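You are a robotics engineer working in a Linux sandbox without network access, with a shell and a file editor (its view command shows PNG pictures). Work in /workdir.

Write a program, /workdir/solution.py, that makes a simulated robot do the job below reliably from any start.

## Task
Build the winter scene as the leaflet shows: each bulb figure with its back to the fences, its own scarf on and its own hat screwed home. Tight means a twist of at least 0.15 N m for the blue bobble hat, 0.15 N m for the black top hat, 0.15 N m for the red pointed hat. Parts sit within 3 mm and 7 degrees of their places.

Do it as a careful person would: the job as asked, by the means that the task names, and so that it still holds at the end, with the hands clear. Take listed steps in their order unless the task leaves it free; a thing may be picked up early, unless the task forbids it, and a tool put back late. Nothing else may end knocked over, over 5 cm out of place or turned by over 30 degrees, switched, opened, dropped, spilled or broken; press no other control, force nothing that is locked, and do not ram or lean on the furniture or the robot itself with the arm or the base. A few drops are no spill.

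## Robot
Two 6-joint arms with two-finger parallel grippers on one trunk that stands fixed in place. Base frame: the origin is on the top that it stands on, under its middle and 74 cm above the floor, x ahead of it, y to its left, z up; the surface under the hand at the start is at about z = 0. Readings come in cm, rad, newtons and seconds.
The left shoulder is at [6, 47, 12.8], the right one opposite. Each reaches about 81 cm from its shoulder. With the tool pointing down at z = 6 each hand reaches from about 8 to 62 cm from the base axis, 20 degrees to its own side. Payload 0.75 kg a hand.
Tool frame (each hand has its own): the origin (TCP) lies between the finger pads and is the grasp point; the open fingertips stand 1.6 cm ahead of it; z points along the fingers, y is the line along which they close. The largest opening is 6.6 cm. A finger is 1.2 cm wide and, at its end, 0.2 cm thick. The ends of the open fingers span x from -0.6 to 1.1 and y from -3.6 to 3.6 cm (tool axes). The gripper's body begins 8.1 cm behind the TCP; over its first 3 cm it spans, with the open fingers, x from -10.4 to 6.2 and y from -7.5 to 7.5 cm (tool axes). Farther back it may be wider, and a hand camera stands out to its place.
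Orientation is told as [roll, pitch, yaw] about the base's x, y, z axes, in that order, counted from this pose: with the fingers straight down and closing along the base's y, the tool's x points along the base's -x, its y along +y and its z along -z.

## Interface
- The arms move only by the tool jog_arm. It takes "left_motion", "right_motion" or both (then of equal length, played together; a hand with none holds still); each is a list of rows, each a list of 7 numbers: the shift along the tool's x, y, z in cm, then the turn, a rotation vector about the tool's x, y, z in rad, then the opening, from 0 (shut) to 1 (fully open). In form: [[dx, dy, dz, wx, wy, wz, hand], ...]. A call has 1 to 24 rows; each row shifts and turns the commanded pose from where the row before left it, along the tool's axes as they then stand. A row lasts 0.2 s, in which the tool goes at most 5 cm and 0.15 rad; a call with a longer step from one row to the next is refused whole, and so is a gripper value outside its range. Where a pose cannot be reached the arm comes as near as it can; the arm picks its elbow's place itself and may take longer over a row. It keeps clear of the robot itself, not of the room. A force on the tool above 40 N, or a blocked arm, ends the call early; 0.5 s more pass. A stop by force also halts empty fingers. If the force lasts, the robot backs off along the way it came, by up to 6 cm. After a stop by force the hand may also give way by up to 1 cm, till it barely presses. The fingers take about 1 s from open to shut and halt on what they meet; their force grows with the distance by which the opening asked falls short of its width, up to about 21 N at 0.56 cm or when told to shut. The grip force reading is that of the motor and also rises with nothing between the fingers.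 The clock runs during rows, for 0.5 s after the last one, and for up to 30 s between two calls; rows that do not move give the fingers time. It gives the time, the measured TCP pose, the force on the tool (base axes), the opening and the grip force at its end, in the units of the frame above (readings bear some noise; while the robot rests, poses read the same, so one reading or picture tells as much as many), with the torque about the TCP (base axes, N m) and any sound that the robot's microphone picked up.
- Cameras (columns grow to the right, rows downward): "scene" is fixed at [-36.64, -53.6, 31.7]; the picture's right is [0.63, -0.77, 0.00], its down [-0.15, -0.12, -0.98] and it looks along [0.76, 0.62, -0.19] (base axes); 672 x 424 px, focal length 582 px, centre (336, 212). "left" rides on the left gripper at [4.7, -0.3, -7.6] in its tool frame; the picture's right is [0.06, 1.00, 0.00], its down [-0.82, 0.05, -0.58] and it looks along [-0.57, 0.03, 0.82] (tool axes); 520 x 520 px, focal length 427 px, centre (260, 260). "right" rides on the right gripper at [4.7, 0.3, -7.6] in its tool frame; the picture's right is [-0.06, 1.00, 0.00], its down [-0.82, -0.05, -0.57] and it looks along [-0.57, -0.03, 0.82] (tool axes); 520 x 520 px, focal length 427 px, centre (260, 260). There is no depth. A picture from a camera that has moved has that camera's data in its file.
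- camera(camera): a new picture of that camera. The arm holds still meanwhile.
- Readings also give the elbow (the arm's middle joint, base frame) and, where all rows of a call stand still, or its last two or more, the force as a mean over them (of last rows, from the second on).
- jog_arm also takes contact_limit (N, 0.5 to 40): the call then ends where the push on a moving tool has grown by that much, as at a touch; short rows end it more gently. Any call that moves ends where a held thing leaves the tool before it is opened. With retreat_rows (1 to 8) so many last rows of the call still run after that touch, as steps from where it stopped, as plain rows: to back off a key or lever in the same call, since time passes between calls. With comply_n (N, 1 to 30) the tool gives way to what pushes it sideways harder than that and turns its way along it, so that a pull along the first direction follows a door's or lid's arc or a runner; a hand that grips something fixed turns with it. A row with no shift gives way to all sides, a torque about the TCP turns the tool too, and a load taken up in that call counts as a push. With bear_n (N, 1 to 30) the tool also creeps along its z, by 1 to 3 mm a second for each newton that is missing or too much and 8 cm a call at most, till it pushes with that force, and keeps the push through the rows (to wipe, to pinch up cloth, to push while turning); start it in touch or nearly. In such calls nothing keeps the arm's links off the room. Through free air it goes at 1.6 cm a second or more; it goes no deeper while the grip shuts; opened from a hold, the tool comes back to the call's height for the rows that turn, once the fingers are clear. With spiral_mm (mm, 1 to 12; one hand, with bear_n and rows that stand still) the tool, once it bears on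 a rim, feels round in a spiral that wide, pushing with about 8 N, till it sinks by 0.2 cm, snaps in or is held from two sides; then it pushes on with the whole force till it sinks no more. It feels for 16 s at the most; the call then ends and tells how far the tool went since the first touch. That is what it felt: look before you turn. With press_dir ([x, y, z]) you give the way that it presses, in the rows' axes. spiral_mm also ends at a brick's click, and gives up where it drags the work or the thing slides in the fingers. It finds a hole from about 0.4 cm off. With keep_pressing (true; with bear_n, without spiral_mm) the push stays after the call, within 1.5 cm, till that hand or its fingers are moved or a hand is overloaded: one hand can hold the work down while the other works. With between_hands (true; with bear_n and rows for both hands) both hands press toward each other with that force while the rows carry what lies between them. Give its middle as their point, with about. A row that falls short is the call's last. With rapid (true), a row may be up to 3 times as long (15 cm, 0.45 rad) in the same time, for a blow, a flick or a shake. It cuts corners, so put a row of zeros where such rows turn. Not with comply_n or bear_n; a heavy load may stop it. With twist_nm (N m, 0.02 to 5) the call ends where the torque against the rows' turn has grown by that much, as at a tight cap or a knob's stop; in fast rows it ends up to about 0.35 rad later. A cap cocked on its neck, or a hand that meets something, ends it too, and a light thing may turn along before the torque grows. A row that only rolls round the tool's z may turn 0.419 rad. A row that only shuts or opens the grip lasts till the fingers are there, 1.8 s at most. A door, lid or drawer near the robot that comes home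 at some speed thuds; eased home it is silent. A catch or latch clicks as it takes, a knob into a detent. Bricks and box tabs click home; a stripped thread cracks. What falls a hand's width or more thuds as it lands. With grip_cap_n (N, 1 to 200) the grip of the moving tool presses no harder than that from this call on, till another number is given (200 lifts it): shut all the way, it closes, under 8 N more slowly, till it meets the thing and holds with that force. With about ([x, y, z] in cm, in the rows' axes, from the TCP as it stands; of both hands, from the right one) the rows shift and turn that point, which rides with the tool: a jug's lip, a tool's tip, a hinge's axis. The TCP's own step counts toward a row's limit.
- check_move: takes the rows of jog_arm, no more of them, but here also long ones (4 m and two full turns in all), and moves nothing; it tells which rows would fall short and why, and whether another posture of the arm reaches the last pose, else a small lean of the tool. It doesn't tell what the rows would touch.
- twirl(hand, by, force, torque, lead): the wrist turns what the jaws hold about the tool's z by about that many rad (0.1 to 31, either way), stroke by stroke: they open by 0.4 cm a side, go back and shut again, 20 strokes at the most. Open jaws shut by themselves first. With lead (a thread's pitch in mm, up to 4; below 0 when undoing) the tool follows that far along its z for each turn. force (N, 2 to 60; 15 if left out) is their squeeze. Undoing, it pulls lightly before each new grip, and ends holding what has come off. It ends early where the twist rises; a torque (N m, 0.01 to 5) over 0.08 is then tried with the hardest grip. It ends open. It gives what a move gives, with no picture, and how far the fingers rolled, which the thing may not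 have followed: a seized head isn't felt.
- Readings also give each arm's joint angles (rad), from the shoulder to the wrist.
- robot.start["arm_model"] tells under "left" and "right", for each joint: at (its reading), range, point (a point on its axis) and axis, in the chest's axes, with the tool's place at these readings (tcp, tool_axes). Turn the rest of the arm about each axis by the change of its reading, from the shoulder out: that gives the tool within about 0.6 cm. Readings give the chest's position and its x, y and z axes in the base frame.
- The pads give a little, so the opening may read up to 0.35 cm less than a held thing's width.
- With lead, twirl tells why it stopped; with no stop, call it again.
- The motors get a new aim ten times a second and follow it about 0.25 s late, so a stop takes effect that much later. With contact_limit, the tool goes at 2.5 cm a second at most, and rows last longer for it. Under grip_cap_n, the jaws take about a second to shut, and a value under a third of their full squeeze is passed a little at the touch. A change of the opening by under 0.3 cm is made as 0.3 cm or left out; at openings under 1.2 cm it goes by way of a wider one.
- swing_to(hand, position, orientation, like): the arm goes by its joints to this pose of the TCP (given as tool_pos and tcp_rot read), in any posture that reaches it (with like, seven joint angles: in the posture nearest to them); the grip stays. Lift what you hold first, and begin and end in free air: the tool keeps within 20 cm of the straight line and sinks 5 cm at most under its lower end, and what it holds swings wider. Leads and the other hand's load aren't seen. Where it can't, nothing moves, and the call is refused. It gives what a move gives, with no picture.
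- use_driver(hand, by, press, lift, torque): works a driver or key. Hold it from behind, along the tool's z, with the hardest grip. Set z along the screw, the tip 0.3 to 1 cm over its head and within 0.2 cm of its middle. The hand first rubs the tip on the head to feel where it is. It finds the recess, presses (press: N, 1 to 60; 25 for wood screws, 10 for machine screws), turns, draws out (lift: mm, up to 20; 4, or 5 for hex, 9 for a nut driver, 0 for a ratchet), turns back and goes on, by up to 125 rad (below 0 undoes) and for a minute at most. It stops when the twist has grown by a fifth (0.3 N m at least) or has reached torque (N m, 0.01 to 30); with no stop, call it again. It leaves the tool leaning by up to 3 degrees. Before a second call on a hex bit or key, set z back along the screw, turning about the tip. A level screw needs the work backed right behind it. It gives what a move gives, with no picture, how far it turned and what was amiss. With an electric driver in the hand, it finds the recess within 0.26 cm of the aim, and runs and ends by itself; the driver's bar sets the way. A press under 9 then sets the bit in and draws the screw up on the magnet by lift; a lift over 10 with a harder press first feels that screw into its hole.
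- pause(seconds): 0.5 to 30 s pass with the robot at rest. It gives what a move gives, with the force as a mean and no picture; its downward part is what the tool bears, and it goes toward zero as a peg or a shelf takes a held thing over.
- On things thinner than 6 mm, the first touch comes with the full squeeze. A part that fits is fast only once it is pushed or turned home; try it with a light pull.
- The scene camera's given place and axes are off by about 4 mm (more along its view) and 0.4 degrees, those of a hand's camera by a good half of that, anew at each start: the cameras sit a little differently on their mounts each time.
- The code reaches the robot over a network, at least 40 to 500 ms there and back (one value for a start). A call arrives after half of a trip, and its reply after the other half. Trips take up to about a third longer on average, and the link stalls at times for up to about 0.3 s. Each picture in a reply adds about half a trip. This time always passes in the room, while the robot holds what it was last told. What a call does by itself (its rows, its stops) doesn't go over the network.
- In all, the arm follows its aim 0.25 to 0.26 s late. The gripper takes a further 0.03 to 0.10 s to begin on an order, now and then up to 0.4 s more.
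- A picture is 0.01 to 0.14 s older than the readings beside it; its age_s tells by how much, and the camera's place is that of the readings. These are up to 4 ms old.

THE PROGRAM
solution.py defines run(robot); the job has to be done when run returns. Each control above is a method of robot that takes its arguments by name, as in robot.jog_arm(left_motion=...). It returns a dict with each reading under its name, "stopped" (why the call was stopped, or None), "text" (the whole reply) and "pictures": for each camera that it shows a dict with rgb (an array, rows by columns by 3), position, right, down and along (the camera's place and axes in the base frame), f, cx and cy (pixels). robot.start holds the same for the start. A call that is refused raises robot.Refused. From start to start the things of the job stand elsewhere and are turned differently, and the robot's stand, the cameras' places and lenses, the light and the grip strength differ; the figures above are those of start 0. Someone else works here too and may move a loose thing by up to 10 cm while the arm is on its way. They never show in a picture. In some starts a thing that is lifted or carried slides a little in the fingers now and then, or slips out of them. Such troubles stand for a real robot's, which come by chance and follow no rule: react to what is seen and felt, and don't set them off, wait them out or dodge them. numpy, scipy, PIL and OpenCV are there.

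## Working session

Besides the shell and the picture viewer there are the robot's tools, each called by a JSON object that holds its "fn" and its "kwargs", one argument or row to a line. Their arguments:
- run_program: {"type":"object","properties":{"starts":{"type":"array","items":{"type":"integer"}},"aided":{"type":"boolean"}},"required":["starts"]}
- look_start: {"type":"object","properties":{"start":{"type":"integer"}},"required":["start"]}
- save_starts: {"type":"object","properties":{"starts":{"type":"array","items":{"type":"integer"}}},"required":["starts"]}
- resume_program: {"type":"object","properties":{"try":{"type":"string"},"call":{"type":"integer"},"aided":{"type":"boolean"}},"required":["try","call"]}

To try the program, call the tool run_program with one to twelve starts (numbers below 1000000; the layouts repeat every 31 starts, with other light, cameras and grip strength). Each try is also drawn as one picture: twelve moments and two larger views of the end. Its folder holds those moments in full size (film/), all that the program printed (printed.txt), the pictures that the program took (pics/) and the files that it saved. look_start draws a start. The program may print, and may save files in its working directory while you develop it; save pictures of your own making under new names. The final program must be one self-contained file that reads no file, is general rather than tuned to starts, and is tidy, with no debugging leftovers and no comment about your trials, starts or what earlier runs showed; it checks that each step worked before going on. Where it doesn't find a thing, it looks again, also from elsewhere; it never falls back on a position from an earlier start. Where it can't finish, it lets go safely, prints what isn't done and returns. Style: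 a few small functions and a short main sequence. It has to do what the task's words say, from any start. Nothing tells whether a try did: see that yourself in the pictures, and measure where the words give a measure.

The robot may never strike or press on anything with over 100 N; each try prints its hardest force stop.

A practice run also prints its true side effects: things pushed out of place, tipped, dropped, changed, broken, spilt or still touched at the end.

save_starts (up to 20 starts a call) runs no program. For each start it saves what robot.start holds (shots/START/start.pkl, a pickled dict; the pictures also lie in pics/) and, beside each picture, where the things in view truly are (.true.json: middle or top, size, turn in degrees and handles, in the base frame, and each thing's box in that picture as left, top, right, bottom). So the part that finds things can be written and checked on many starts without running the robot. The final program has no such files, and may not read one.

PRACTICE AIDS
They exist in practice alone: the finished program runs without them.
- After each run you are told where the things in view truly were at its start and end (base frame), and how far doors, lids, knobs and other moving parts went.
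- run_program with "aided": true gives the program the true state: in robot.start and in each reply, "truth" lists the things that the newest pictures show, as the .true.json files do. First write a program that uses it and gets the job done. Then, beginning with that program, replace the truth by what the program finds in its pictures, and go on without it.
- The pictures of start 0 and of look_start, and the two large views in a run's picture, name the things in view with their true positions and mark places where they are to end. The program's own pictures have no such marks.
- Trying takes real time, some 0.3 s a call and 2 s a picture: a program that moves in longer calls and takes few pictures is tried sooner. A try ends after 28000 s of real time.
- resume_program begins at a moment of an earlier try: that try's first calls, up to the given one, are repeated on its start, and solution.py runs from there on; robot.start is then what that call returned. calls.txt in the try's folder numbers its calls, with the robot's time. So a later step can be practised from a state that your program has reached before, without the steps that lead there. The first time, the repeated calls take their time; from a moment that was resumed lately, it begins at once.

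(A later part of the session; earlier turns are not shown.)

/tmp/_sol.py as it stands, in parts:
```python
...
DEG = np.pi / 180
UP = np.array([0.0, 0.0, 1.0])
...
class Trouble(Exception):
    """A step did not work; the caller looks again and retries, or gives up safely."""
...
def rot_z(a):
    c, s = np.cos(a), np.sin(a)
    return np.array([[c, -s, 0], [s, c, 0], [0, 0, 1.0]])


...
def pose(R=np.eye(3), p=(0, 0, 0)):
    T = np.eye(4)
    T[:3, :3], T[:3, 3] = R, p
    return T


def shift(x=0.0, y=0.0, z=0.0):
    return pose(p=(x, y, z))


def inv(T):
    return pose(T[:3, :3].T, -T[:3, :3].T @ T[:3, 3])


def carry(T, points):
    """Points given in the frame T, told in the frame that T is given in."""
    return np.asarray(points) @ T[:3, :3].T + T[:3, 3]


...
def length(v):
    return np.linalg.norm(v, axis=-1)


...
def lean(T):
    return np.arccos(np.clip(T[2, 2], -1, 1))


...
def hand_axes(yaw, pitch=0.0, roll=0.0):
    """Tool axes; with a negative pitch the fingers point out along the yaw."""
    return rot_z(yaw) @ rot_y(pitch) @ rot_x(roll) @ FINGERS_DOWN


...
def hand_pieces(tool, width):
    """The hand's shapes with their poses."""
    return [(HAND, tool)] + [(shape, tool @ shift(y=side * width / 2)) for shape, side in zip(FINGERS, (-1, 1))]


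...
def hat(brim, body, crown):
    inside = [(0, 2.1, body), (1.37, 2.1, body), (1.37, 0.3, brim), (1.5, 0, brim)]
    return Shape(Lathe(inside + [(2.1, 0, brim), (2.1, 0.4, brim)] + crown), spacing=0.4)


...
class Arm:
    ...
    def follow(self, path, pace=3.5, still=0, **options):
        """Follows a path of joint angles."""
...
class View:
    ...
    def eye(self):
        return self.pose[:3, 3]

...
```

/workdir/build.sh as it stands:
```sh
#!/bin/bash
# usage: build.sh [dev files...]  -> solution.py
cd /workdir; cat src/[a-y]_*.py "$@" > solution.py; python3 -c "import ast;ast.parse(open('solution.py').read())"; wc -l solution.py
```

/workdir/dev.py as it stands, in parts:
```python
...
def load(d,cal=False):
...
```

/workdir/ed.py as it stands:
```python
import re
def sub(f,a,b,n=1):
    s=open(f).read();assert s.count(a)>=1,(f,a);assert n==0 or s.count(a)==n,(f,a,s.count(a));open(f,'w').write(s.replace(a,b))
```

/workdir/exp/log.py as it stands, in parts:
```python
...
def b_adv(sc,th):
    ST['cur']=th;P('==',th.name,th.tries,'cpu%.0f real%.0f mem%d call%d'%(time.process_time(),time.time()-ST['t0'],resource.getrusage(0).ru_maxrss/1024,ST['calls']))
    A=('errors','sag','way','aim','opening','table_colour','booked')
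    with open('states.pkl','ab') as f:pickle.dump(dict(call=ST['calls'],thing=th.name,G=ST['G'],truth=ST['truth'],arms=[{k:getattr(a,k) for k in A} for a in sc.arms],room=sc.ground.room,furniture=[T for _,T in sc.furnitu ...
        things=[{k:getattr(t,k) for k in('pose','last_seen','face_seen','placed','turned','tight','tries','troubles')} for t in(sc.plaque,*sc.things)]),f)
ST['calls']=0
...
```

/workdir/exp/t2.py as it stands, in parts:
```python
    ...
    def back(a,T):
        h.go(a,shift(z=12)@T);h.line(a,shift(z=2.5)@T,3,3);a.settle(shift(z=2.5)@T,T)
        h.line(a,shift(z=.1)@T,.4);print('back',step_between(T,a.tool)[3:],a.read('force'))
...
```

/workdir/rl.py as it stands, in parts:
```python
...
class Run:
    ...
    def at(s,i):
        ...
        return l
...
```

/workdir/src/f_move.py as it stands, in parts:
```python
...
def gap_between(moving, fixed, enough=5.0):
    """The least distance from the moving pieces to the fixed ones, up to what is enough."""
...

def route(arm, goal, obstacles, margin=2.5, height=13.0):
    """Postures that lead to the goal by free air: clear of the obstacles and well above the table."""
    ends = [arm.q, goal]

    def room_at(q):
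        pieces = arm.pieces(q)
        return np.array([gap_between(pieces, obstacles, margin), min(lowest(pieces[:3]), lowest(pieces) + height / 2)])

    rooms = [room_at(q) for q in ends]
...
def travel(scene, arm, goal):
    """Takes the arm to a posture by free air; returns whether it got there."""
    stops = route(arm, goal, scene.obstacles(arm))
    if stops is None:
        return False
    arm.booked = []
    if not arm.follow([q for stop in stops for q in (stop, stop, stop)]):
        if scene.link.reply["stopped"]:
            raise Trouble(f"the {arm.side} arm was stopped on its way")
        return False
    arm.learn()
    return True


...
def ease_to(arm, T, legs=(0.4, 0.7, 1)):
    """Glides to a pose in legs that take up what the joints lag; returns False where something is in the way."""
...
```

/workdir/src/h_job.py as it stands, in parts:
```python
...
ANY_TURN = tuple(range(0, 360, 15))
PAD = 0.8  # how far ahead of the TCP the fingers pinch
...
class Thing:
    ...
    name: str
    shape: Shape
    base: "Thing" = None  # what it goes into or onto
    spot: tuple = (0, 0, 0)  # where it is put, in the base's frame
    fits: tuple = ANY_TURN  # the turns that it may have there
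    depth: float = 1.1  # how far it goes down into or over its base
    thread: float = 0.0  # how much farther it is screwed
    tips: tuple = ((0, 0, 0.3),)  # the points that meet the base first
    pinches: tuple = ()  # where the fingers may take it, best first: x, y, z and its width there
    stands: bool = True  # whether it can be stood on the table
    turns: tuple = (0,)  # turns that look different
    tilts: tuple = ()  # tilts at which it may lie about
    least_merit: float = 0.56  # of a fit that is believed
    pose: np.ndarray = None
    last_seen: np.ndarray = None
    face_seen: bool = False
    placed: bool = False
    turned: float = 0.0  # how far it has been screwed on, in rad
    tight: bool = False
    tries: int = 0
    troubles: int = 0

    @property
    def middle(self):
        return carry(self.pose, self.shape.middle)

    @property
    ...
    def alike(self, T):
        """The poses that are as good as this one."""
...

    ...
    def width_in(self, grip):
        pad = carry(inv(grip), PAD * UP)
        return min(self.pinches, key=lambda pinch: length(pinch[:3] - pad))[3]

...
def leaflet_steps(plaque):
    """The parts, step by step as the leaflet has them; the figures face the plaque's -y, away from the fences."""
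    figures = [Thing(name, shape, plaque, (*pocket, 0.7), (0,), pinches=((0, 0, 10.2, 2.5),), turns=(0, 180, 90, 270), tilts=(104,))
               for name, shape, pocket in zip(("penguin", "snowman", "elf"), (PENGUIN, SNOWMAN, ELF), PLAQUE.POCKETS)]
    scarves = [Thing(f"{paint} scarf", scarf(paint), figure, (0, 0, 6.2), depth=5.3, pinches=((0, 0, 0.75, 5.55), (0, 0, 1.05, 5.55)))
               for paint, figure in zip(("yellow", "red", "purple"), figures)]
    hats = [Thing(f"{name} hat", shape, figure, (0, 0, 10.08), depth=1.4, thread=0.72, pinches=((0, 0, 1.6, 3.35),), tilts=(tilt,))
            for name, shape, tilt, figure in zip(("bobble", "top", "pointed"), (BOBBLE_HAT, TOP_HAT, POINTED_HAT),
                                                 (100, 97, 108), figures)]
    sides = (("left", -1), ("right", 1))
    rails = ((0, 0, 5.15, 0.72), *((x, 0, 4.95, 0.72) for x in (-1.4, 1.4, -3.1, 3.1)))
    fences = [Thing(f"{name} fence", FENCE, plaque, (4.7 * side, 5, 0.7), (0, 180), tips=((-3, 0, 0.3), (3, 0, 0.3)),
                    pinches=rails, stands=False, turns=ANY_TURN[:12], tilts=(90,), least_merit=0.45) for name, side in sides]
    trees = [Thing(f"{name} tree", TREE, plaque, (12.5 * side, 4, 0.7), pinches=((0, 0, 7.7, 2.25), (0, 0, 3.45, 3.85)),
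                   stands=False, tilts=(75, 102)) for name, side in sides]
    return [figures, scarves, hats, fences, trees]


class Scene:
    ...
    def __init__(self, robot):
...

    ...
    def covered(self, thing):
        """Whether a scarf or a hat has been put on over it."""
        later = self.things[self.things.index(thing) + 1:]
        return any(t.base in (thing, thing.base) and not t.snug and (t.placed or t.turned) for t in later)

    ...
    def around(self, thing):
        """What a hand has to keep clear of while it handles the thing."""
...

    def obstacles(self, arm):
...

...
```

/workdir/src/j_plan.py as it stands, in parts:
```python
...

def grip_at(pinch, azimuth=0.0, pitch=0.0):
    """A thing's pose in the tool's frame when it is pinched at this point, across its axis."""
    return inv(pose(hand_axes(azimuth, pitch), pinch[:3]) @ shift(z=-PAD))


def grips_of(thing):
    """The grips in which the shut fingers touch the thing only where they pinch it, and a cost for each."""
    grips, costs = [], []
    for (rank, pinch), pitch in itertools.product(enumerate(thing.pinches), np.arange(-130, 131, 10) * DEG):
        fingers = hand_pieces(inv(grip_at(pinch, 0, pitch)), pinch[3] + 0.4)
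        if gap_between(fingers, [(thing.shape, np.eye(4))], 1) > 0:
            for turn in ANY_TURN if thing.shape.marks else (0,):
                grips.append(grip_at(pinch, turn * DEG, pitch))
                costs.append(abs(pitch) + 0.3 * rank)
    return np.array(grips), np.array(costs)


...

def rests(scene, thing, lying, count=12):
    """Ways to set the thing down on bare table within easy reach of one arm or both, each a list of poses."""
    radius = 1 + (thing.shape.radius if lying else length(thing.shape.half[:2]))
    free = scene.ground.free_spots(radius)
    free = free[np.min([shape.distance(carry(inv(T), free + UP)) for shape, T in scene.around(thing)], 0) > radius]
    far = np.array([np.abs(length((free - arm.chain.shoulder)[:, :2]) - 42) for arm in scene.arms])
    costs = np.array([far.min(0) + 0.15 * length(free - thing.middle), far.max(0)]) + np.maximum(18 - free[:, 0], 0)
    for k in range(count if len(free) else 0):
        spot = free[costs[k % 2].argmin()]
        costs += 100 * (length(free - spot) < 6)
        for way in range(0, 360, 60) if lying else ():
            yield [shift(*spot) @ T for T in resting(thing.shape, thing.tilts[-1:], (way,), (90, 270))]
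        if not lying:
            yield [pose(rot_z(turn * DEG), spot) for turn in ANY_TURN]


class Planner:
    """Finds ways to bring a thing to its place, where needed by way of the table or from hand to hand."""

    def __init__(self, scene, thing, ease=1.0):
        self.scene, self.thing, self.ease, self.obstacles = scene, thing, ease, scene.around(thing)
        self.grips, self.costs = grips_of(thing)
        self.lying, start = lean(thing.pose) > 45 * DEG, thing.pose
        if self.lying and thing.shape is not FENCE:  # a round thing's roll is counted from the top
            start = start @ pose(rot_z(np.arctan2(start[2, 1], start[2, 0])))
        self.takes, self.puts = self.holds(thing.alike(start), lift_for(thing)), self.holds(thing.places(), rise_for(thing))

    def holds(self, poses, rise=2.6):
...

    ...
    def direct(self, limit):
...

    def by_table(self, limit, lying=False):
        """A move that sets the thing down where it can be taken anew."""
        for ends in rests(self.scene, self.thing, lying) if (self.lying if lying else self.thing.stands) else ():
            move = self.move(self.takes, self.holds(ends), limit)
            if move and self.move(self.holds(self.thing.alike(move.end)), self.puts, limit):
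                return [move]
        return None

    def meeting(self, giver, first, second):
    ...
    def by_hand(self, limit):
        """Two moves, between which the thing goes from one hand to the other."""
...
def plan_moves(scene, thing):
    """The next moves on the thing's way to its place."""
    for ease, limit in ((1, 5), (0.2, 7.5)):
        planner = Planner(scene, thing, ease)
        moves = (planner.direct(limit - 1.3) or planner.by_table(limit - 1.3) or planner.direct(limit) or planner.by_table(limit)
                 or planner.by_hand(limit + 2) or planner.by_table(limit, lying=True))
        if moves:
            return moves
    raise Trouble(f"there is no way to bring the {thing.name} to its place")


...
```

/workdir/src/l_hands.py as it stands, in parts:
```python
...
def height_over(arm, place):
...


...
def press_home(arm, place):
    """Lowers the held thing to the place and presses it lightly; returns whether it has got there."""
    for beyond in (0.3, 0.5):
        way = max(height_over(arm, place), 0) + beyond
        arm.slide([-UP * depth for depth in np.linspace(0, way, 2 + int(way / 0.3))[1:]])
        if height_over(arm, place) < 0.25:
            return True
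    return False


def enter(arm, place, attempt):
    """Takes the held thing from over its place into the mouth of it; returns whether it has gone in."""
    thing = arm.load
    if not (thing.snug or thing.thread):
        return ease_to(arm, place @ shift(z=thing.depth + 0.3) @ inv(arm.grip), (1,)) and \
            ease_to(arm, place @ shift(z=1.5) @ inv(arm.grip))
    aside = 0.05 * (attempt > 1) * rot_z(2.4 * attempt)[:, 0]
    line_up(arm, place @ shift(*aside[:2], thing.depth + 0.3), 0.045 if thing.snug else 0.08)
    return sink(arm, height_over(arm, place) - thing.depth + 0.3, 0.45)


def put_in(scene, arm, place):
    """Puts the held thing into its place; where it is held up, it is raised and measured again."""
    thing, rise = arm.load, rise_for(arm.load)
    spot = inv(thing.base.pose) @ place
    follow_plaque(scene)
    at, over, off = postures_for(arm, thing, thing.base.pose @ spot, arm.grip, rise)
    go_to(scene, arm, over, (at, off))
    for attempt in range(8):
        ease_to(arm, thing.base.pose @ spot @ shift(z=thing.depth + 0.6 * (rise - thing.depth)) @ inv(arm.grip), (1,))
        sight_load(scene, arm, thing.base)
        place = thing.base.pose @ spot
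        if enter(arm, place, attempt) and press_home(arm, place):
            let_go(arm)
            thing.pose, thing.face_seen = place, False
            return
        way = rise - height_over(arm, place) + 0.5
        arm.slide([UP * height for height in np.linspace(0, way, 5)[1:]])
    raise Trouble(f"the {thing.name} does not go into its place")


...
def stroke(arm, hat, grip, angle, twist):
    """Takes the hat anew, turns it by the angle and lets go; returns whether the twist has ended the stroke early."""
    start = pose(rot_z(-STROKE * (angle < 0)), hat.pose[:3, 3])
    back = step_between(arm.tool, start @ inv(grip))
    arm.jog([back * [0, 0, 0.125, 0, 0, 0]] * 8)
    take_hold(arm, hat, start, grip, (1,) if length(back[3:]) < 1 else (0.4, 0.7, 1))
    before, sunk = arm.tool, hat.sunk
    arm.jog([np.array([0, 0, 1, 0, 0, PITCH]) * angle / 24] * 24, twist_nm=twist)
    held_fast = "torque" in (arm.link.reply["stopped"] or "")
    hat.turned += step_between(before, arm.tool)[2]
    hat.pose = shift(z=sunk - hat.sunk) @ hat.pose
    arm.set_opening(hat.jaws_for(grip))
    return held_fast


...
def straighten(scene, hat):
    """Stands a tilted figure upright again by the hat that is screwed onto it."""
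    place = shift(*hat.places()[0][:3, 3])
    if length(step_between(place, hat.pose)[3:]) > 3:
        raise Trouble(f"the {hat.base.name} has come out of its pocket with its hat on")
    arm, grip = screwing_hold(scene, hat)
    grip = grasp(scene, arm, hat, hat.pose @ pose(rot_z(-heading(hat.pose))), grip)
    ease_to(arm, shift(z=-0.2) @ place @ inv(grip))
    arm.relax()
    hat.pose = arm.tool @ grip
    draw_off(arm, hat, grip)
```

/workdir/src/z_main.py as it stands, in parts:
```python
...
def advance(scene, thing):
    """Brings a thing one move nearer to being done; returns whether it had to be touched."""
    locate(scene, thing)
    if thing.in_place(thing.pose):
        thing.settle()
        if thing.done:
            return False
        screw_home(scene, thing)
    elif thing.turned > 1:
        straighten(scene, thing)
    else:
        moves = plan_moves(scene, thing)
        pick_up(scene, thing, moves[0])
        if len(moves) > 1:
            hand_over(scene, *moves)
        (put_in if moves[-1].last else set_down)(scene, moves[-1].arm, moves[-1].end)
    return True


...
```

```bash
cd /workdir && python3 - <<'E'
from ed import sub
f='src/f_move.py'
sub(f,'''def route(arm, goal, obstacles, margin=2.5, height=13.0):''','''def route(arm, goal, obstacles, margin, height=13.0):''')
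sub(f,'''    """Takes the arm to a posture by free air; returns whether it got there."""
    stops = route(arm, goal, scene.obstacles(arm))
    if stops is None:
        return False
    arm.booked = []
    if not arm.follow([q for stop in stops for q in (stop, stop, stop)]):''','''    """Takes the arm to a posture by free air, slowly where that is narrow; returns whether it got there."""
    for margin, pace in ((2.5, 3.5), (1.5, 1.5)):
        stops = route(arm, goal, scene.obstacles(arm), margin)
        if stops:
            break
    else:
        return False
    arm.booked = []
    if not arm.follow([q for stop in stops for q in (stop, stop, stop)], pace):''')
f='src/h_job.py'
sub(f,'''    pinches: tuple = ()  # where the fingers may take it, best first: x, y, z and its width there
''','''    pinches: tuple = ()  # where the fingers may take it, best first: x, y, z and its width there
    nips: tuple = ()  # where their very tips may take it, if only to get it out of a corner
''')
sub(f,'''    turned: float = 0.0  # how far it has been screwed on, in rad
''','''    caught: bool = False  # whether its thread may have taken, so that its base would be lifted with it
    turned: float = 0.0  # how far it has been screwed on, in rad
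''')
sub(f,"min(self.pinches, key=lambda pinch","min(self.pinches + self.nips, key=lambda pinch")
sub(f,"(t.placed or t.turned) for t in later","(t.placed or t.caught) for t in later")
sub(f,'''                                                 (100, 97, 108), figures)]
''','''                                                 (100, 97, 108), figures)]
    hats[2].nips = ((0, 0, 5.6, 1.1),)
''')
f='src/j_plan.py'
sub(f,'''def grip_at(pinch, azimuth=0.0, pitch=0.0):
    """A thing's pose in the tool's frame when it is pinched at this point, across its axis."""
    return inv(pose(hand_axes(azimuth, pitch), pinch[:3]) @ shift(z=-PAD))
''','''def grip_at(pinch, azimuth=0.0, pitch=0.0, pad=PAD):
    """A thing's pose in the tool's frame when it is pinched at this point, across its axis."""
    return inv(pose(hand_axes(azimuth, pitch), pinch[:3]) @ shift(z=-pad))
''')
sub(f,'''def grips_of(thing):
    """The grips in which the shut fingers touch the thing only where they pinch it, and a cost for each."""
    grips, costs = [], []
    for (rank, pinch), pitch in itertools.product(enumerate(thing.pinches), np.arange(-130, 131, 10) * DEG):
        fingers = hand_pieces(inv(grip_at(pinch, 0, pitch)), pinch[3] + 0.4)
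        if gap_between(fingers, [(thing.shape, np.eye(4))], 1) > 0:
            for turn in ANY_TURN if thing.shape.marks else (0,):
                grips.append(grip_at(pinch, turn * DEG, pitch))
''','''def grips_of(thing, pinches, pad=PAD):
    """The grips in which the shut fingers touch the thing only where they pinch it, and a cost for each."""
    grips, costs = [], []
    for (rank, pinch), pitch in itertools.product(enumerate(pinches), np.arange(-130, 131, 10) * DEG):
        fingers = hand_pieces(inv(grip_at(pinch, 0, pitch, pad)), pinch[3] + 0.4)
        if gap_between(fingers, [(thing.shape, np.eye(4))], 1) > 0:
            for turn in ANY_TURN if thing.shape.marks else (0,):
                grips.append(grip_at(pinch, turn * DEG, pitch, pad))
''')
sub(f,'''    def __init__(self, scene, thing, ease=1.0):
        self.scene, self.thing, self.ease, self.obstacles = scene, thing, ease, scene.around(thing)
        self.grips, self.costs = grips_of(thing)
''','''    def __init__(self, scene, thing, ease, grips):
        self.scene, self.thing, self.ease, self.obstacles = scene, thing, ease, scene.around(thing)
        self.grips, self.costs = grips
''')
sub(f,'''    def by_table(self, limit, lying=False):
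        """A move that sets the thing down where it can be taken anew."""
        for ends in rests(self.scene, self.thing, lying) if (self.lying if lying else self.thing.stands) else ():
            move = self.move(self.takes, self.holds(ends), limit)
            if move and self.move(self.holds(self.thing.alike(move.end)), self.puts, limit):
                return [move]
        return None
''','''    def goes_on(self, rest, limit):
        """Whether the thing can be taken from this pose to its place or, if it lies, at least be stood up."""
        takes = self.holds(self.thing.alike(rest))
        if lean(rest) > 45 * DEG and self.thing.stands and self.move(takes, self.holds(upright_at(rest[:2, 3])), limit):
            return True
        return bool(self.move(takes, self.puts, limit))

    def by_table(self, limit, lying=False, onward=None):
        """A move that sets the thing down where it can be taken anew, in the grips of this planner or of the onward one."""
        for ends in rests(self.scene, self.thing, lying) if (self.lying if lying else self.thing.stands) else ():
            move = self.move(self.takes, self.holds(ends), limit)
            if move and (onward or self).goes_on(move.end, limit):
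                return [move]
        return None
''')
sub(f,'''def rests(scene''','''def upright_at(spot):
    return [pose(rot_z(turn * DEG), (*spot[:2], 0)) for turn in ANY_TURN]


def rests(scene''')
sub(f,"yield [pose(rot_z(turn * DEG), spot) for turn in ANY_TURN]","yield upright_at(spot)")
sub(f,'''        planner = Planner(scene, thing, ease)
        moves = (planner.direct(limit - 1.3) or planner.by_table(limit - 1.3) or planner.direct(limit) or planner.by_table(limit)
                 or planner.by_hand(limit + 2) or planner.by_table(limit, lying=True))
''','''        planner = Planner(scene, thing, ease, grips_of(thing, thing.pinches))
        moves = (planner.direct(limit - 1.3) or planner.by_table(limit - 1.3) or planner.direct(limit) or planner.by_table(limit)
                 or planner.by_hand(limit + 2) or planner.by_table(limit, lying=True))
        if thing.nips and not moves:
            moves = Planner(scene, thing, ease, grips_of(thing, thing.nips, PAD + 0.45)).by_table(limit, True, planner)
''')
f='src/l_hands.py'
sub(f,'''        if height_over(arm, place) < 0.25:
''','''        if height_over(arm, place) < (0.75 if arm.load.thread else 0.25):
''')
sub(f,"aside = 0.05 * (attempt > 1) * rot_z(2.4 * attempt)[:, 0]","aside = 0.04 * max(attempt - 1, 0) ** 0.5 * rot_z(2.4 * attempt)[:, 0]")
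sub(f,"for attempt in range(8):\n        ease_to(arm, thing.base","for attempt in range(12):\n        ease_to(arm, thing.base")
sub(f,"thing.pose, thing.face_seen = place, False\n","thing.pose, thing.face_seen, thing.caught = place, False, thing.thread > 0\n")
sub(f,"(1,) if length(back[3:]) < 1 else (0.4, 0.7, 1))","(1, 1) if length(back[3:]) < 1 else (0.4, 0.7, 1))")
E
cat > _c.py <<'E'
from rl import *
for nm,i,name in(('040_start35',92,'elf'),('040_start45',120,'elf'),('040_start45',62,'penguin'),('040_start49',160,'pointed hat')):
    r=Run(nm);r.at(i);sc=r.sc;th=r.by[name];print(nm,th.middle,th.pose[:3,2])
    try:
      for k in range(4):
        t=time.time();M=plan_moves(sc,th);m=M[-1];th.pose=m.end
        print('  ',m.arm.side,round(180-lean(m.grip)/DEG),carry(inv(m.grip),PAD*UP),m.end[:3,3],round(lean(m.end)/DEG),m.last,'%.0fs'%(time.time()-t))
        if m.last:break
    except Trouble as e:print(e)
E
python3 _c.py
```

```text
040_start35 [59.42 44.99  2.61] [ 0.97  0.08 -0.24]
   left 120 [ 0.  -0.  10.2] [58.   29.43  4.05] 104 False 4s
   left 60 [-0.   0.  10.2] [ 28. -10.   0.] 0 False 0s
   right 0 [ 0.   0.  10.2] [23.08  4.38  0.69] 0 True 0s
040_start45 [56.75 54.03  2.49] [ 0.97 -0.01 -0.25]
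   left 110 [-0.   0.  10.2] [13.18  5.78  4.05] 104 False 3s
   right 70 [ 0.   0.  10.2] [18.  5.  0.] 0 False 0s
   left 10 [ 0.   0.  10.2] [16.45 20.02  0.69] 0 True 0s
040_start45 [56.45 48.3   2.54] [ 0.96  0.11 -0.24]
   left 120 [ 0.  -0.  10.2] [18.   -2.57  4.05] 104 False 3s
   left 80 [-0.   0.  10.2] [19.  5.  0.] 0 False 0s
   left 0 [ 0.   0.  10.2] [34.44 20.34  0.67] 0 True 0s
040_start49 [ 48.13 -13.47   1.43] [ 0.09 -0.94 -0.32]
   right 90 [-0.45  0.    5.6 ] [12.46 -4.53  2.35] 108 False 2s
   left 80 [0.  0.  1.6] [31.72 15.95 10.84] 0 True 2s
```

```bash
cd /workdir && python3 - <<'E'
from ed import sub
sub('src/z_main.py',"elif thing.turned > 1:","elif thing.caught:")
sub('src/l_hands.py','''        raise Trouble(f"the {hat.base.name} has come out of its pocket with its hat on")
''','''        hat.caught, hat.turned, hat.tight = False, 0.0, False
        raise Trouble(f"the {hat.name} is far from its place")
''')
sub('exp/log.py',"'turned','tight','tries'","'turned','tight','caught','tries'")
E
./build.sh src/z_main.py exp/log.py
```

```text
2349 solution.py
```

{"fn": "run_program", "kwargs": {
  "starts": [66,76,80,84,54,50,51,61],
  "aided": true
}}

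```text
start 66: the program ran to its end; ended at 2333 s after 1054 calls; force stops 0; side effects: none; picture: runs/041_start66/film.png
truly, at the start (base frame, cm): pale blue plaque middle [33.1, 5.4, 0.9], turned -156.0 degrees; penguin bulb middle [43.8, 34.0, 6.6], turned -89.0 degrees; yellow scarf ring middle [31.8, -36.4, 2.0], turned 90.0 degrees; snowman bulb middle [44.0, 26.5, 6.6], turned 1.0 degrees; red scarf ring middle [31.9, -20.8, 2.0], turned 90.0 degrees; elf bulb middle [59.9, 45.1, 2.6], turned -88.0 degrees; purple scarf ring middle [31.8, -28.6, 2.0], turned 90.0 degrees; wooden fir tree middle [36.4, 38.6, 5.7], turned 85.0 degrees; craft stick fence middle [27.7, 39.7, 4.0], turned -89.0 degrees; wooden fir tree middle [36.7, 30.5, 5.7], turned 24.0 degrees; craft stick fence middle [27.9, 27.7, 4.0], turned -89.0 degrees; blue bobble hat middle [44.8, -30.5, 3.1], turned -92.0 degrees; black top hat middle [40.5, -38.5, 2.5], turned 56.0 degrees; red pointed hat middle [42.4, -18.6, 2.2], turned 21.0 degrees; hat board middle [37.8, -28.6, 0.8], turned -90.0 degrees; figure board middle [36.8, 33.8, 1.2], turned -89.0 degrees
truly, at the end (base frame, cm): pale blue plaque middle [33.0, 5.6, 0.9], turned -158.0 degrees; penguin bulb middle [40.3, 11.6, 6.5], turned -160.0 degrees; yellow scarf ring middle [40.3, 11.6, 7.4], turned 98.0 degrees; snowman bulb middle [31.9, 8.2, 6.5], turned -160.0 degrees; red scarf ring middle [31.9, 8.2, 7.4], turned -77.0 degrees; elf bulb middle [23.6, 4.8, 6.5], turned -69.0 degrees; purple scarf ring middle [23.6, 4.8, 7.4], turned -31.0 degrees; wooden fir tree middle [22.9, -2.8, 5.6], turned 51.0 degrees; craft stick fence middle [30.5, -0.8, 3.9], turned 22.0 degrees; wooden fir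 tree middle [46.1, 6.6, 5.6], turned -151.0 degrees; craft stick fence middle [39.2, 2.8, 3.9], turned 22.0 degrees; blue bobble hat middle [40.3, 11.6, 12.4], turned -155.0 degrees; black top hat middle [31.9, 8.2, 11.8], turned -59.0 degrees; red pointed hat middle [23.6, 4.8, 13.2], turned -142.0 degrees; yellow t-shirt middle [43.2, -51.9, 3.1], its own corners (two of the hem, then the upper outer ends) [[44.3, -55.1, 0.9], [45.0, -52.5, 0.1], [51.8, -46.1, 0.1], [33.2, -54.6, 0.2]], the middle of its top edge [41.5, -47.5, 0.2], 21% lying open; figure board middle [36.8, 33.9, 1.2], turned -89.0 degrees

start 76: the program ran to its end; ended at 1263 s after 452 calls; force stops 0; side effects: none; picture: runs/041_start76/film.png
truly, at the start (base frame, cm): pale blue plaque middle [25.5, 17.3, 0.9], turned -179.0 degrees; penguin bulb middle [56.7, 47.9, 2.6], turned 72.0 degrees; snowman bulb middle [38.5, 34.9, 6.6], turned 0.0 degrees; red scarf ring middle [26.0, -9.7, 2.0], turned 90.0 degrees; elf bulb middle [57.0, 53.6, 2.6], turned 86.0 degrees; purple scarf ring middle [26.0, -17.5, 2.0], turned 90.0 degrees; wooden fir tree middle [35.6, 49.4, 5.7], turned 86.0 degrees; craft stick fence middle [22.6, 48.5, 4.0], turned -90.0 degrees; wooden fir tree middle [29.5, 34.5, 5.7], turned 90.0 degrees; craft stick fence middle [22.5, 36.5, 4.0], turned -90.0 degrees; blue bobble hat middle [42.9, -11.3, 3.1], turned 164.0 degrees; black top hat middle [45.9, -26.0, 2.3], turned 117.0 degrees; red pointed hat middle [33.9, -9.4, 2.2], turned -160.0 degrees; hat board middle [32.0, -17.5, 0.8], turned -90.0 degrees; figure board middle [31.5, 42.5, 1.2], turned -90.0 degrees; winter scene leaflet middle [58.0, 12.5, 13.3], turned -90.0 degrees
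truly, at the end (base frame, cm): pale blue plaque middle [25.5, 17.3, 0.9], turned -179.0 degrees; penguin bulb middle [12.3, 5.2, 2.6], turned 162.0 degrees; yellow scarf ring middle [26.0, -25.3, 2.0], turned 90.0 degrees; snowman bulb middle [25.4, 20.1, 6.5], turned -179.0 degrees; red scarf ring middle [26.0, -9.7, 2.0], turned 90.0 degrees; elf bulb middle [16.4, 19.9, 6.5], turned -180.0 degrees; purple scarf ring middle [26.0, -17.5, 2.0], turned 90.0 degrees; wooden fir tree middle [35.6, 49.4, 5.7], turned 86.0 degrees; craft stick fence middle [22.6, 48.5, 4.0], turned -90.0 degrees; wooden fir tree middle [29.5, 34.5, 5.7], turned 90.0 degrees; craft stick fence middle [22.5, 36.5, 4.0], turned -90.0 degrees; blue bobble hat middle [42.9, -11.3, 3.1], turned 164.0 degrees; black top hat middle [45.9, -26.0, 2.3], turned 117.0 degrees; red pointed hat middle [33.9, -9.4, 2.2], turned -160.0 degrees; yellow t-shirt middle [38.2, -41.9, 3.1], its own corners (two of the hem, then the upper outer ends) [[39.3, -45.1, 0.9], [40.0, -42.5, 0.1], [46.8, -36.1, 0.1], [28.2, -44.6, 0.2]], the middle of its top edge [36.5, -37.5, 0.2], 21% lying open; figure board middle [31.5, 42.5, 1.2], turned -90.0 degrees

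start 80: the program ran to its end; ended at 1840 s after 872 calls; force stops 0; side effects: none; picture: runs/041_start80/film.png
truly, at the start (base frame, cm): pale blue plaque middle [27.1, 7.2, 0.9], turned 85.0 degrees; penguin bulb middle [39.0, 37.5, 6.6], turned -90.0 degrees; yellow scarf ring middle [26.0, -30.3, 2.0], turned 90.0 degrees; snowman bulb middle [43.9, 28.0, 6.6], turned -3.0 degrees; red scarf ring middle [26.0, -14.7, 2.0], turned 90.0 degrees; elf bulb middle [39.0, 45.0, 6.6], turned -90.0 degrees; purple scarf ring middle [26.0, -22.5, 2.0], turned 90.0 degrees; wooden fir tree middle [30.0, 45.5, 5.7], turned 90.0 degrees; craft stick fence middle [23.0, 43.5, 4.0], turned -90.0 degrees; wooden fir tree middle [31.8, 27.4, 5.7], turned -163.0 degrees; craft stick fence middle [23.0, 31.5, 4.0], turned -90.0 degrees; blue bobble hat middle [40.1, -22.9, 3.1], turned 46.0 degrees; black top hat middle [41.7, -32.9, 2.5], turned 101.0 degrees; red pointed hat middle [46.9, -13.6, 1.4], turned 66.0 degrees; hat board middle [32.0, -22.5, 0.8], turned -90.0 degrees; winter scene leaflet middle [58.0, 7.5, 13.3], turned -90.0 degrees
truly, at the end (base frame, cm): pale blue plaque middle [27.2, 7.2, 0.9], turned 85.0 degrees; penguin bulb middle [29.2, -2.0, 6.5], turned 83.0 degrees; yellow scarf ring middle [29.3, -2.0, 7.4], turned 87.0 degrees; snowman bulb middle [30.0, 6.9, 6.5], turned 83.0 degrees; red scarf ring middle [30.0, 7.0, 7.4], turned 85.0 degrees; elf bulb middle [30.8, 15.9, 6.5], turned 83.0 degrees; purple scarf ring middle [30.7, 15.9, 7.4], turned 25.0 degrees; craft stick fence middle [21.8, 2.9, 3.9], turned 85.0 degrees; wooden fir tree middle [24.3, 20.0, 5.6], turned 61.0 degrees; craft stick fence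 middle [22.7, 12.3, 3.9], turned -95.0 degrees; blue bobble hat middle [29.2, -2.0, 12.4], turned 137.0 degrees; black top hat middle [30.0, 6.9, 11.8], turned -77.0 degrees; red pointed hat middle [30.8, 15.9, 13.2], turned -3.0 degrees; yellow t-shirt middle [38.2, -46.9, 3.1], its own corners (two of the hem, then the upper outer ends) [[39.3, -50.1, 0.9], [40.0, -47.5, 0.1], [46.8, -41.1, 0.1], [28.2, -49.6, 0.2]], the middle of its top edge [36.5, -42.5, 0.2], 21% lying open; figure board middle [31.9, 37.5, 1.2], turned -90.0 degrees; red tea towel middle [34.1, 63.6, 1.7], its own corners [[34.8, 54.3, 0.8], [17.1, 60.2, 0.9], [53.7, 64.6, 0.1], [33.8, 54.5, 0.1]], 37% lying open

start 84: the program ran to its end; ended at 2402 s after 1044 calls; force stops 0; side effects: none; picture: runs/041_start84/film.png
truly, at the start (base frame, cm): pale blue plaque middle [26.6, 6.9, 0.9], turned -36.0 degrees; penguin bulb middle [49.4, 38.6, 6.6], turned 157.0 degrees; yellow scarf ring middle [31.0, -30.3, 2.0], turned 90.0 degrees; snowman bulb middle [46.8, 15.6, 2.6], turned -162.0 degrees; red scarf ring middle [31.0, -14.7, 2.0], turned 90.0 degrees; elf bulb middle [40.3, 49.0, 6.6], turned 100.0 degrees; purple scarf ring middle [31.0, -22.5, 2.0], turned 90.0 degrees; wooden fir tree middle [37.2, 37.0, 5.7], turned -85.0 degrees; craft stick fence middle [28.5, 45.6, 4.0], turned -91.0 degrees; wooden fir tree middle [35.4, 31.5, 5.7], turned 89.0 degrees; craft stick fence middle [28.4, 33.6, 4.0], turned -91.0 degrees; blue bobble hat middle [48.1, -16.0, 3.1], turned 76.0 degrees; black top hat middle [48.7, -30.2, 2.5], turned -46.0 degrees; red pointed hat middle [38.5, -14.1, 2.2], turned -167.0 degrees; hat board middle [37.0, -22.5, 0.8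], turned -90.0 degrees; figure board middle [37.5, 39.5, 1.2], turned -91.0 degrees
truly, at the end (base frame, cm): pale blue plaque middle [28.7, 8.0, 0.9], turned -35.0 degrees; penguin bulb middle [19.7, 11.0, 6.5], turned -37.0 degrees; yellow scarf ring middle [19.7, 11.0, 7.4], turned -85.0 degrees; snowman bulb middle [27.1, 5.7, 6.5], turned -37.0 degrees; red scarf ring middle [27.0, 5.7, 7.4], turned 66.0 degrees; elf bulb middle [34.4, 0.5, 6.5], turned -37.0 degrees; purple scarf ring middle [34.4, 0.5, 7.4], turned 111.0 degrees; wooden fir tree middle [41.2, 4.1, 5.6], turned 145.0 degrees; craft stick fence middle [27.8, 14.8, 3.9], turned 144.0 degrees; wooden fir tree middle [20.8, 18.6, 5.6], turned 61.0 degrees; craft stick fence middle [35.2, 9.2, 3.9], turned -35.0 degrees; blue bobble hat middle [19.7, 11.0, 12.4], turned -124.0 degrees; black top hat middle [27.1, 5.7, 11.8], turned 113.0 degrees; red pointed hat middle [34.4, 0.5, 13.2], turned -148.0 degrees; yellow t-shirt middle [43.2, -46.9, 3.1], its own corners (two of the hem, then the upper outer ends) [[44.3, -50.1, 0.9], [45.0, -47.5, 0.1], [51.8, -41.1, 0.1], [33.2, -49.6, 0.2]], the middle of its top edge [41.5, -42.5, 0.2], 21% lying open; figure board middle [37.4, 39.5, 1.2], turned -91.0 degrees

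start 54: the program ran to its end; ended at 2566 s after 1163 calls; force stops 1, the hardest at 54 N; side effects: none; picture: runs/041_start54/film.png
truly, at the start (base frame, cm): pale blue plaque middle [33.8, -1.6, 0.9], turned -71.0 degrees; penguin bulb middle [44.9, 29.5, 6.6], turned -88.0 degrees; yellow scarf ring middle [31.8, -40.3, 2.0], turned 90.0 degrees; snowman bulb middle [45.2, 22.0, 6.6], turned 2.0 degrees; red scarf ring middle [31.9, -24.7, 2.0], turned 90.0 degrees; elf bulb middle [62.1, 36.0, 2.6], turned 39.0 degrees; purple scarf ring middle [31.9, -32.5, 2.0], turned 90.0 degrees; wooden fir tree middle [35.7, 37.2, 5.7], turned 92.0 degrees; craft stick fence middle [28.8, 35.0, 4.0], turned -88.0 degrees; wooden fir tree middle [36.2, 21.2, 5.7], turned 92.0 degrees; craft stick fence middle [29.1, 23.0, 4.0], turned -88.0 degrees; blue bobble hat middle [40.0, -38.5, 3.1], turned -23.0 degrees; black top hat middle [46.9, -39.7, 2.5], turned -100.0 degrees; red pointed hat middle [46.5, -26.2, 2.2], turned -122.0 degrees; figure board middle [38.0, 29.3, 1.2], turned -88.0 degrees; hat board middle [37.9, -32.5, 0.8], turned -90.0 degrees
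truly, at the end (base frame, cm): pale blue plaque middle [33.7, -1.3, 0.9], turned -71.0 degrees; penguin bulb middle [28.2, 6.3, 6.5], turned -73.0 degrees; yellow scarf ring middle [28.2, 6.3, 7.4], turned -111.0 degrees; snowman bulb middle [31.1, -2.3, 6.5], turned -72.0 degrees; red scarf ring middle [31.1, -2.2, 7.4], turned -92.0 degrees; elf bulb middle [34.0, -10.7, 6.5], turned -73.0 degrees; purple scarf ring middle [33.9, -10.7, 7.4], turned -79.0 degrees; wooden fir tree middle [33.4, 11.8, 5.6], turned 36.0 degrees; craft stick fence middle [40.0, -4.1, 3.9], turned 109.0 degrees; wooden fir tree middle [41.6, -11.9, 5.6], turned 157.0 degrees; craft stick fence middle [36.7, 4.7, 3.9], turned 109.0 degrees; blue bobble hat middle [28.2, 6.3, 12.4], turned -102.0 degrees; black top hat middle [31.1, -2.3, 11.8], turned 36.0 degrees; red pointed hat middle [34.0, -10.7, 13.2], turned -124.0 degrees; red tea towel middle [39.1, 53.6, 1.7], its own corners [[39.8, 44.3, 0.8], [22.1, 50.2, 0.9], [58.7, 54.6, 0.1], [38.8, 44.5, 0.1]], 37% lying open; yellow t-shirt middle [43.2, -56.9, 3.1], its own corners (two of the hem, then the upper outer ends) [[44.3, -60.1, 0.9], [45.0, -57.5, 0.1], [51.8, -51.1, 0.1], [33.2, -59.6, 0.2]], the middle of its top edge [41.5, -52.5, 0.2], 21% lying open

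start 50: the program ran to its end; ended at 2206 s after 956 calls; force stops 0; side effects: none; picture: runs/041_start50/film.png
truly, at the start (base frame, cm): pale blue plaque middle [25.8, 12.3, 0.9], turned -95.0 degrees; penguin bulb middle [44.5, 42.3, 6.6], turned -89.0 degrees; yellow scarf ring middle [31.0, -25.3, 2.0], turned 90.0 degrees; snowman bulb middle [44.6, 34.8, 6.6], turned 1.0 degrees; red scarf ring middle [31.0, -9.7, 2.0], turned 90.0 degrees; elf bulb middle [44.4, 49.8, 6.6], turned -89.0 degrees; purple scarf ring middle [31.0, -17.5, 2.0], turned 90.0 degrees; wooden fir tree middle [35.4, 50.2, 5.7], turned 91.0 degrees; craft stick fence middle [28.4, 48.1, 4.0], turned -89.0 degrees; wooden fir tree middle [35.6, 34.2, 5.7], turned 91.0 degrees; craft stick fence middle [28.6, 36.1, 4.0], turned -89.0 degrees; blue bobble hat middle [49.4, -22.3, 3.1], turned 19.0 degrees; black top hat middle [45.9, -15.1, 2.5], turned -168.0 degrees; red pointed hat middle [38.6, -16.9, 2.2], turned -171.0 degrees; hat board middle [37.0, -17.5, 0.8], turned -90.0 degrees; figure board middle [37.5, 42.2, 1.2], turned -89.0 degrees
truly, at the end (base frame, cm): pale blue plaque middle [25.6, 12.3, 0.9], turned -95.0 degrees; penguin bulb middle [23.6, 21.5, 6.5], turned -97.0 degrees; yellow scarf ring middle [23.6, 21.6, 7.4], turned -110.0 degrees; snowman bulb middle [22.8, 12.6, 6.5], turned -97.0 degrees; red scarf ring middle [22.8, 12.6, 7.4], turned 8.0 degrees; elf bulb middle [22.0, 3.6, 6.5], turned -97.0 degrees; purple scarf ring middle [22.1, 3.7, 7.4], turned -84.0 degrees; wooden fir tree middle [28.5, -0.4, 5.6], turned 90.0 degrees; craft stick fence middle [30.2, 7.2, 3.9], turned 85.0 degrees; wooden fir tree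 middle [30.7, 24.5, 5.6], turned -21.0 degrees; craft stick fence middle [31.1, 16.6, 3.9], turned 85.0 degrees; blue bobble hat middle [23.6, 21.5, 12.4], turned 140.0 degrees; black top hat middle [22.8, 12.6, 11.8], turned -153.0 degrees; red pointed hat middle [22.0, 3.6, 13.2], turned -133.0 degrees; yellow t-shirt middle [43.2, -41.9, 3.1], its own corners (two of the hem, then the upper outer ends) [[44.3, -45.1, 0.9], [45.0, -42.5, 0.1], [51.8, -36.1, 0.1], [33.2, -44.6, 0.2]], the middle of its top edge [41.5, -37.5, 0.2], 21% lying open; figure board middle [37.4, 42.2, 1.2], turned -89.0 degrees

start 51: the program ran to its end; ended at 2323 s after 1041 calls; force stops 0; side effects: none; picture: runs/041_start51/film.png
truly, at the start (base frame, cm): pale blue plaque middle [25.8, 11.2, 0.9], turned 27.0 degrees; penguin bulb middle [44.7, 43.8, 6.6], turned -95.0 degrees; yellow scarf ring middle [31.9, -25.7, 2.0], turned 94.0 degrees; snowman bulb middle [44.1, 36.3, 6.6], turned -5.0 degrees; red scarf ring middle [30.9, -10.1, 2.0], turned 94.0 degrees; elf bulb middle [45.3, 51.3, 6.6], turned -95.0 degrees; purple scarf ring middle [31.4, -17.9, 2.0], turned 94.0 degrees; wooden fir tree middle [38.2, 53.9, 5.7], turned 142.0 degrees; craft stick fence middle [29.2, 51.0, 4.0], turned -95.0 degrees; wooden fir tree middle [32.2, 29.9, 4.9], turned -14.0 degrees; craft stick fence middle [28.2, 39.1, 4.0], turned -95.0 degrees; blue bobble hat middle [39.2, -20.0, 3.1], turned -76.0 degrees; black top hat middle [49.8, -25.6, 2.5], turned 58.0 degrees; red pointed hat middle [47.3, -10.2, 2.2], turned 25.0 degrees; hat board middle [37.4, -17.5, 0.8], turned -86.0 degrees; figure board middle [37.7, 44.4, 1.2], turned -95.0 degrees
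truly, at the end (base frame, cm): pale blue plaque middle [27.9, 12.2, 0.9], turned 27.0 degrees; penguin bulb middle [21.1, 5.6, 6.5], turned 25.0 degrees; yellow scarf ring middle [21.1, 5.6, 7.4], turned -29.0 degrees; snowman bulb middle [29.1, 9.7, 6.5], turned 25.0 degrees; red scarf ring middle [29.1, 9.7, 7.4], turned 65.0 degrees; elf bulb middle [37.2, 13.7, 6.5], turned 25.0 degrees; purple scarf ring middle [37.2, 13.7, 7.4], turned 68.0 degrees; wooden fir tree middle [37.2, 21.3, 5.6], turned -172.0 degrees; craft stick fence middle [29.9, 18.5, 3.9], turned -153.0 degrees; wooden fir tree middle [14.9, 10.2, 5.6], turned 7.0 degrees; craft stick fence middle [21.5, 14.5, 3.9], turned -154.0 degrees; blue bobble hat middle [21.1, 5.6, 12.4], turned -178.0 degrees; black top hat middle [29.1, 9.7, 11.8], turned 58.0 degrees; red pointed hat middle [37.2, 13.7, 13.2], turned 179.0 degrees; yellow t-shirt middle [43.2, -41.9, 3.1], its own corners (two of the hem, then the upper outer ends) [[44.3, -45.1, 0.9], [45.0, -42.5, 0.1], [51.8, -36.1, 0.1], [33.2, -44.6, 0.2]], the middle of its top edge [41.5, -37.5, 0.2], 21% lying open; figure board middle [37.6, 44.4, 1.2], turned -95.0 degrees

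start 61: the program ran to its end; ended at 2055 s after 972 calls; force stops 1, the hardest at 40 N; side effects: none; picture: runs/041_start61/film.png
truly, at the start (base frame, cm): pale blue plaque middle [30.1, 9.3, 0.9], turned -15.0 degrees; penguin bulb middle [39.5, 37.5, 6.6], turned -90.0 degrees; yellow scarf ring middle [26.0, -30.3, 2.0], turned 90.0 degrees; snowman bulb middle [39.4, 30.0, 6.6], turned 0.0 degrees; red scarf ring middle [26.0, -14.7, 2.0], turned 90.0 degrees; elf bulb middle [39.5, 45.0, 6.6], turned -90.0 degrees; purple scarf ring middle [26.0, -22.5, 2.0], turned 90.0 degrees; wooden fir tree middle [32.1, 37.4, 5.7], turned -143.0 degrees; craft stick fence middle [23.5, 43.6, 4.0], turned -90.0 degrees; wooden fir tree middle [21.3, 21.4, 1.7], turned 77.0 degrees; craft stick fence middle [23.3, 31.6, 4.0], turned -90.0 degrees; blue bobble hat middle [44.7, -24.1, 3.1], turned -178.0 degrees; black top hat middle [34.5, -13.5, 2.5], turned 0.0 degrees; red pointed hat middle [37.1, -20.6, 2.2], turned 2.0 degrees; hat board middle [32.0, -22.5, 0.8], turned -90.0 degrees; figure board middle [32.5, 37.5, 1.2], turned -90.0 degrees
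truly, at the end (base frame, cm): pale blue plaque middle [30.1, 9.4, 0.9], turned -16.0 degrees; penguin bulb middle [20.7, 9.1, 6.5], turned -17.0 degrees; yellow scarf ring middle [20.7, 9.1, 7.4], turned -73.0 degrees; snowman bulb middle [29.4, 6.7, 6.5], turned -17.0 degrees; red scarf ring middle [29.4, 6.7, 7.4], turned 69.0 degrees; elf bulb middle [38.0, 4.3, 6.5], turned -18.0 degrees; purple scarf ring middle [38.0, 4.3, 7.4], turned 61.0 degrees; wooden fir tree middle [19.2, 16.6, 5.6], turned -137.0 degrees; craft stick fence middle [27.0, 15.4, 3.9], turned 164.0 degrees; wooden fir tree middle [43.3, 9.8, 5.6], turned -153.0 degrees; craft stick fence middle [36.0, 13.0, 3.9], turned 165.0 degrees; blue bobble hat middle [20.7, 9.1, 12.4], turned -19.0 degrees; black top hat middle [29.4, 6.7, 11.8], turned -108.0 degrees; red pointed hat middle [38.0, 4.3, 13.2], turned -178.0 degrees; yellow t-shirt middle [38.2, -46.9, 3.1], its own corners (two of the hem, then the upper outer ends) [[39.3, -50.1, 0.9], [40.0, -47.5, 0.1], [46.8, -41.1, 0.1], [28.2, -49.6, 0.2]], the middle of its top edge [36.5, -42.5, 0.2], 21% lying open; figure board middle [32.4, 37.6, 1.2], turned -91.0 degrees
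```

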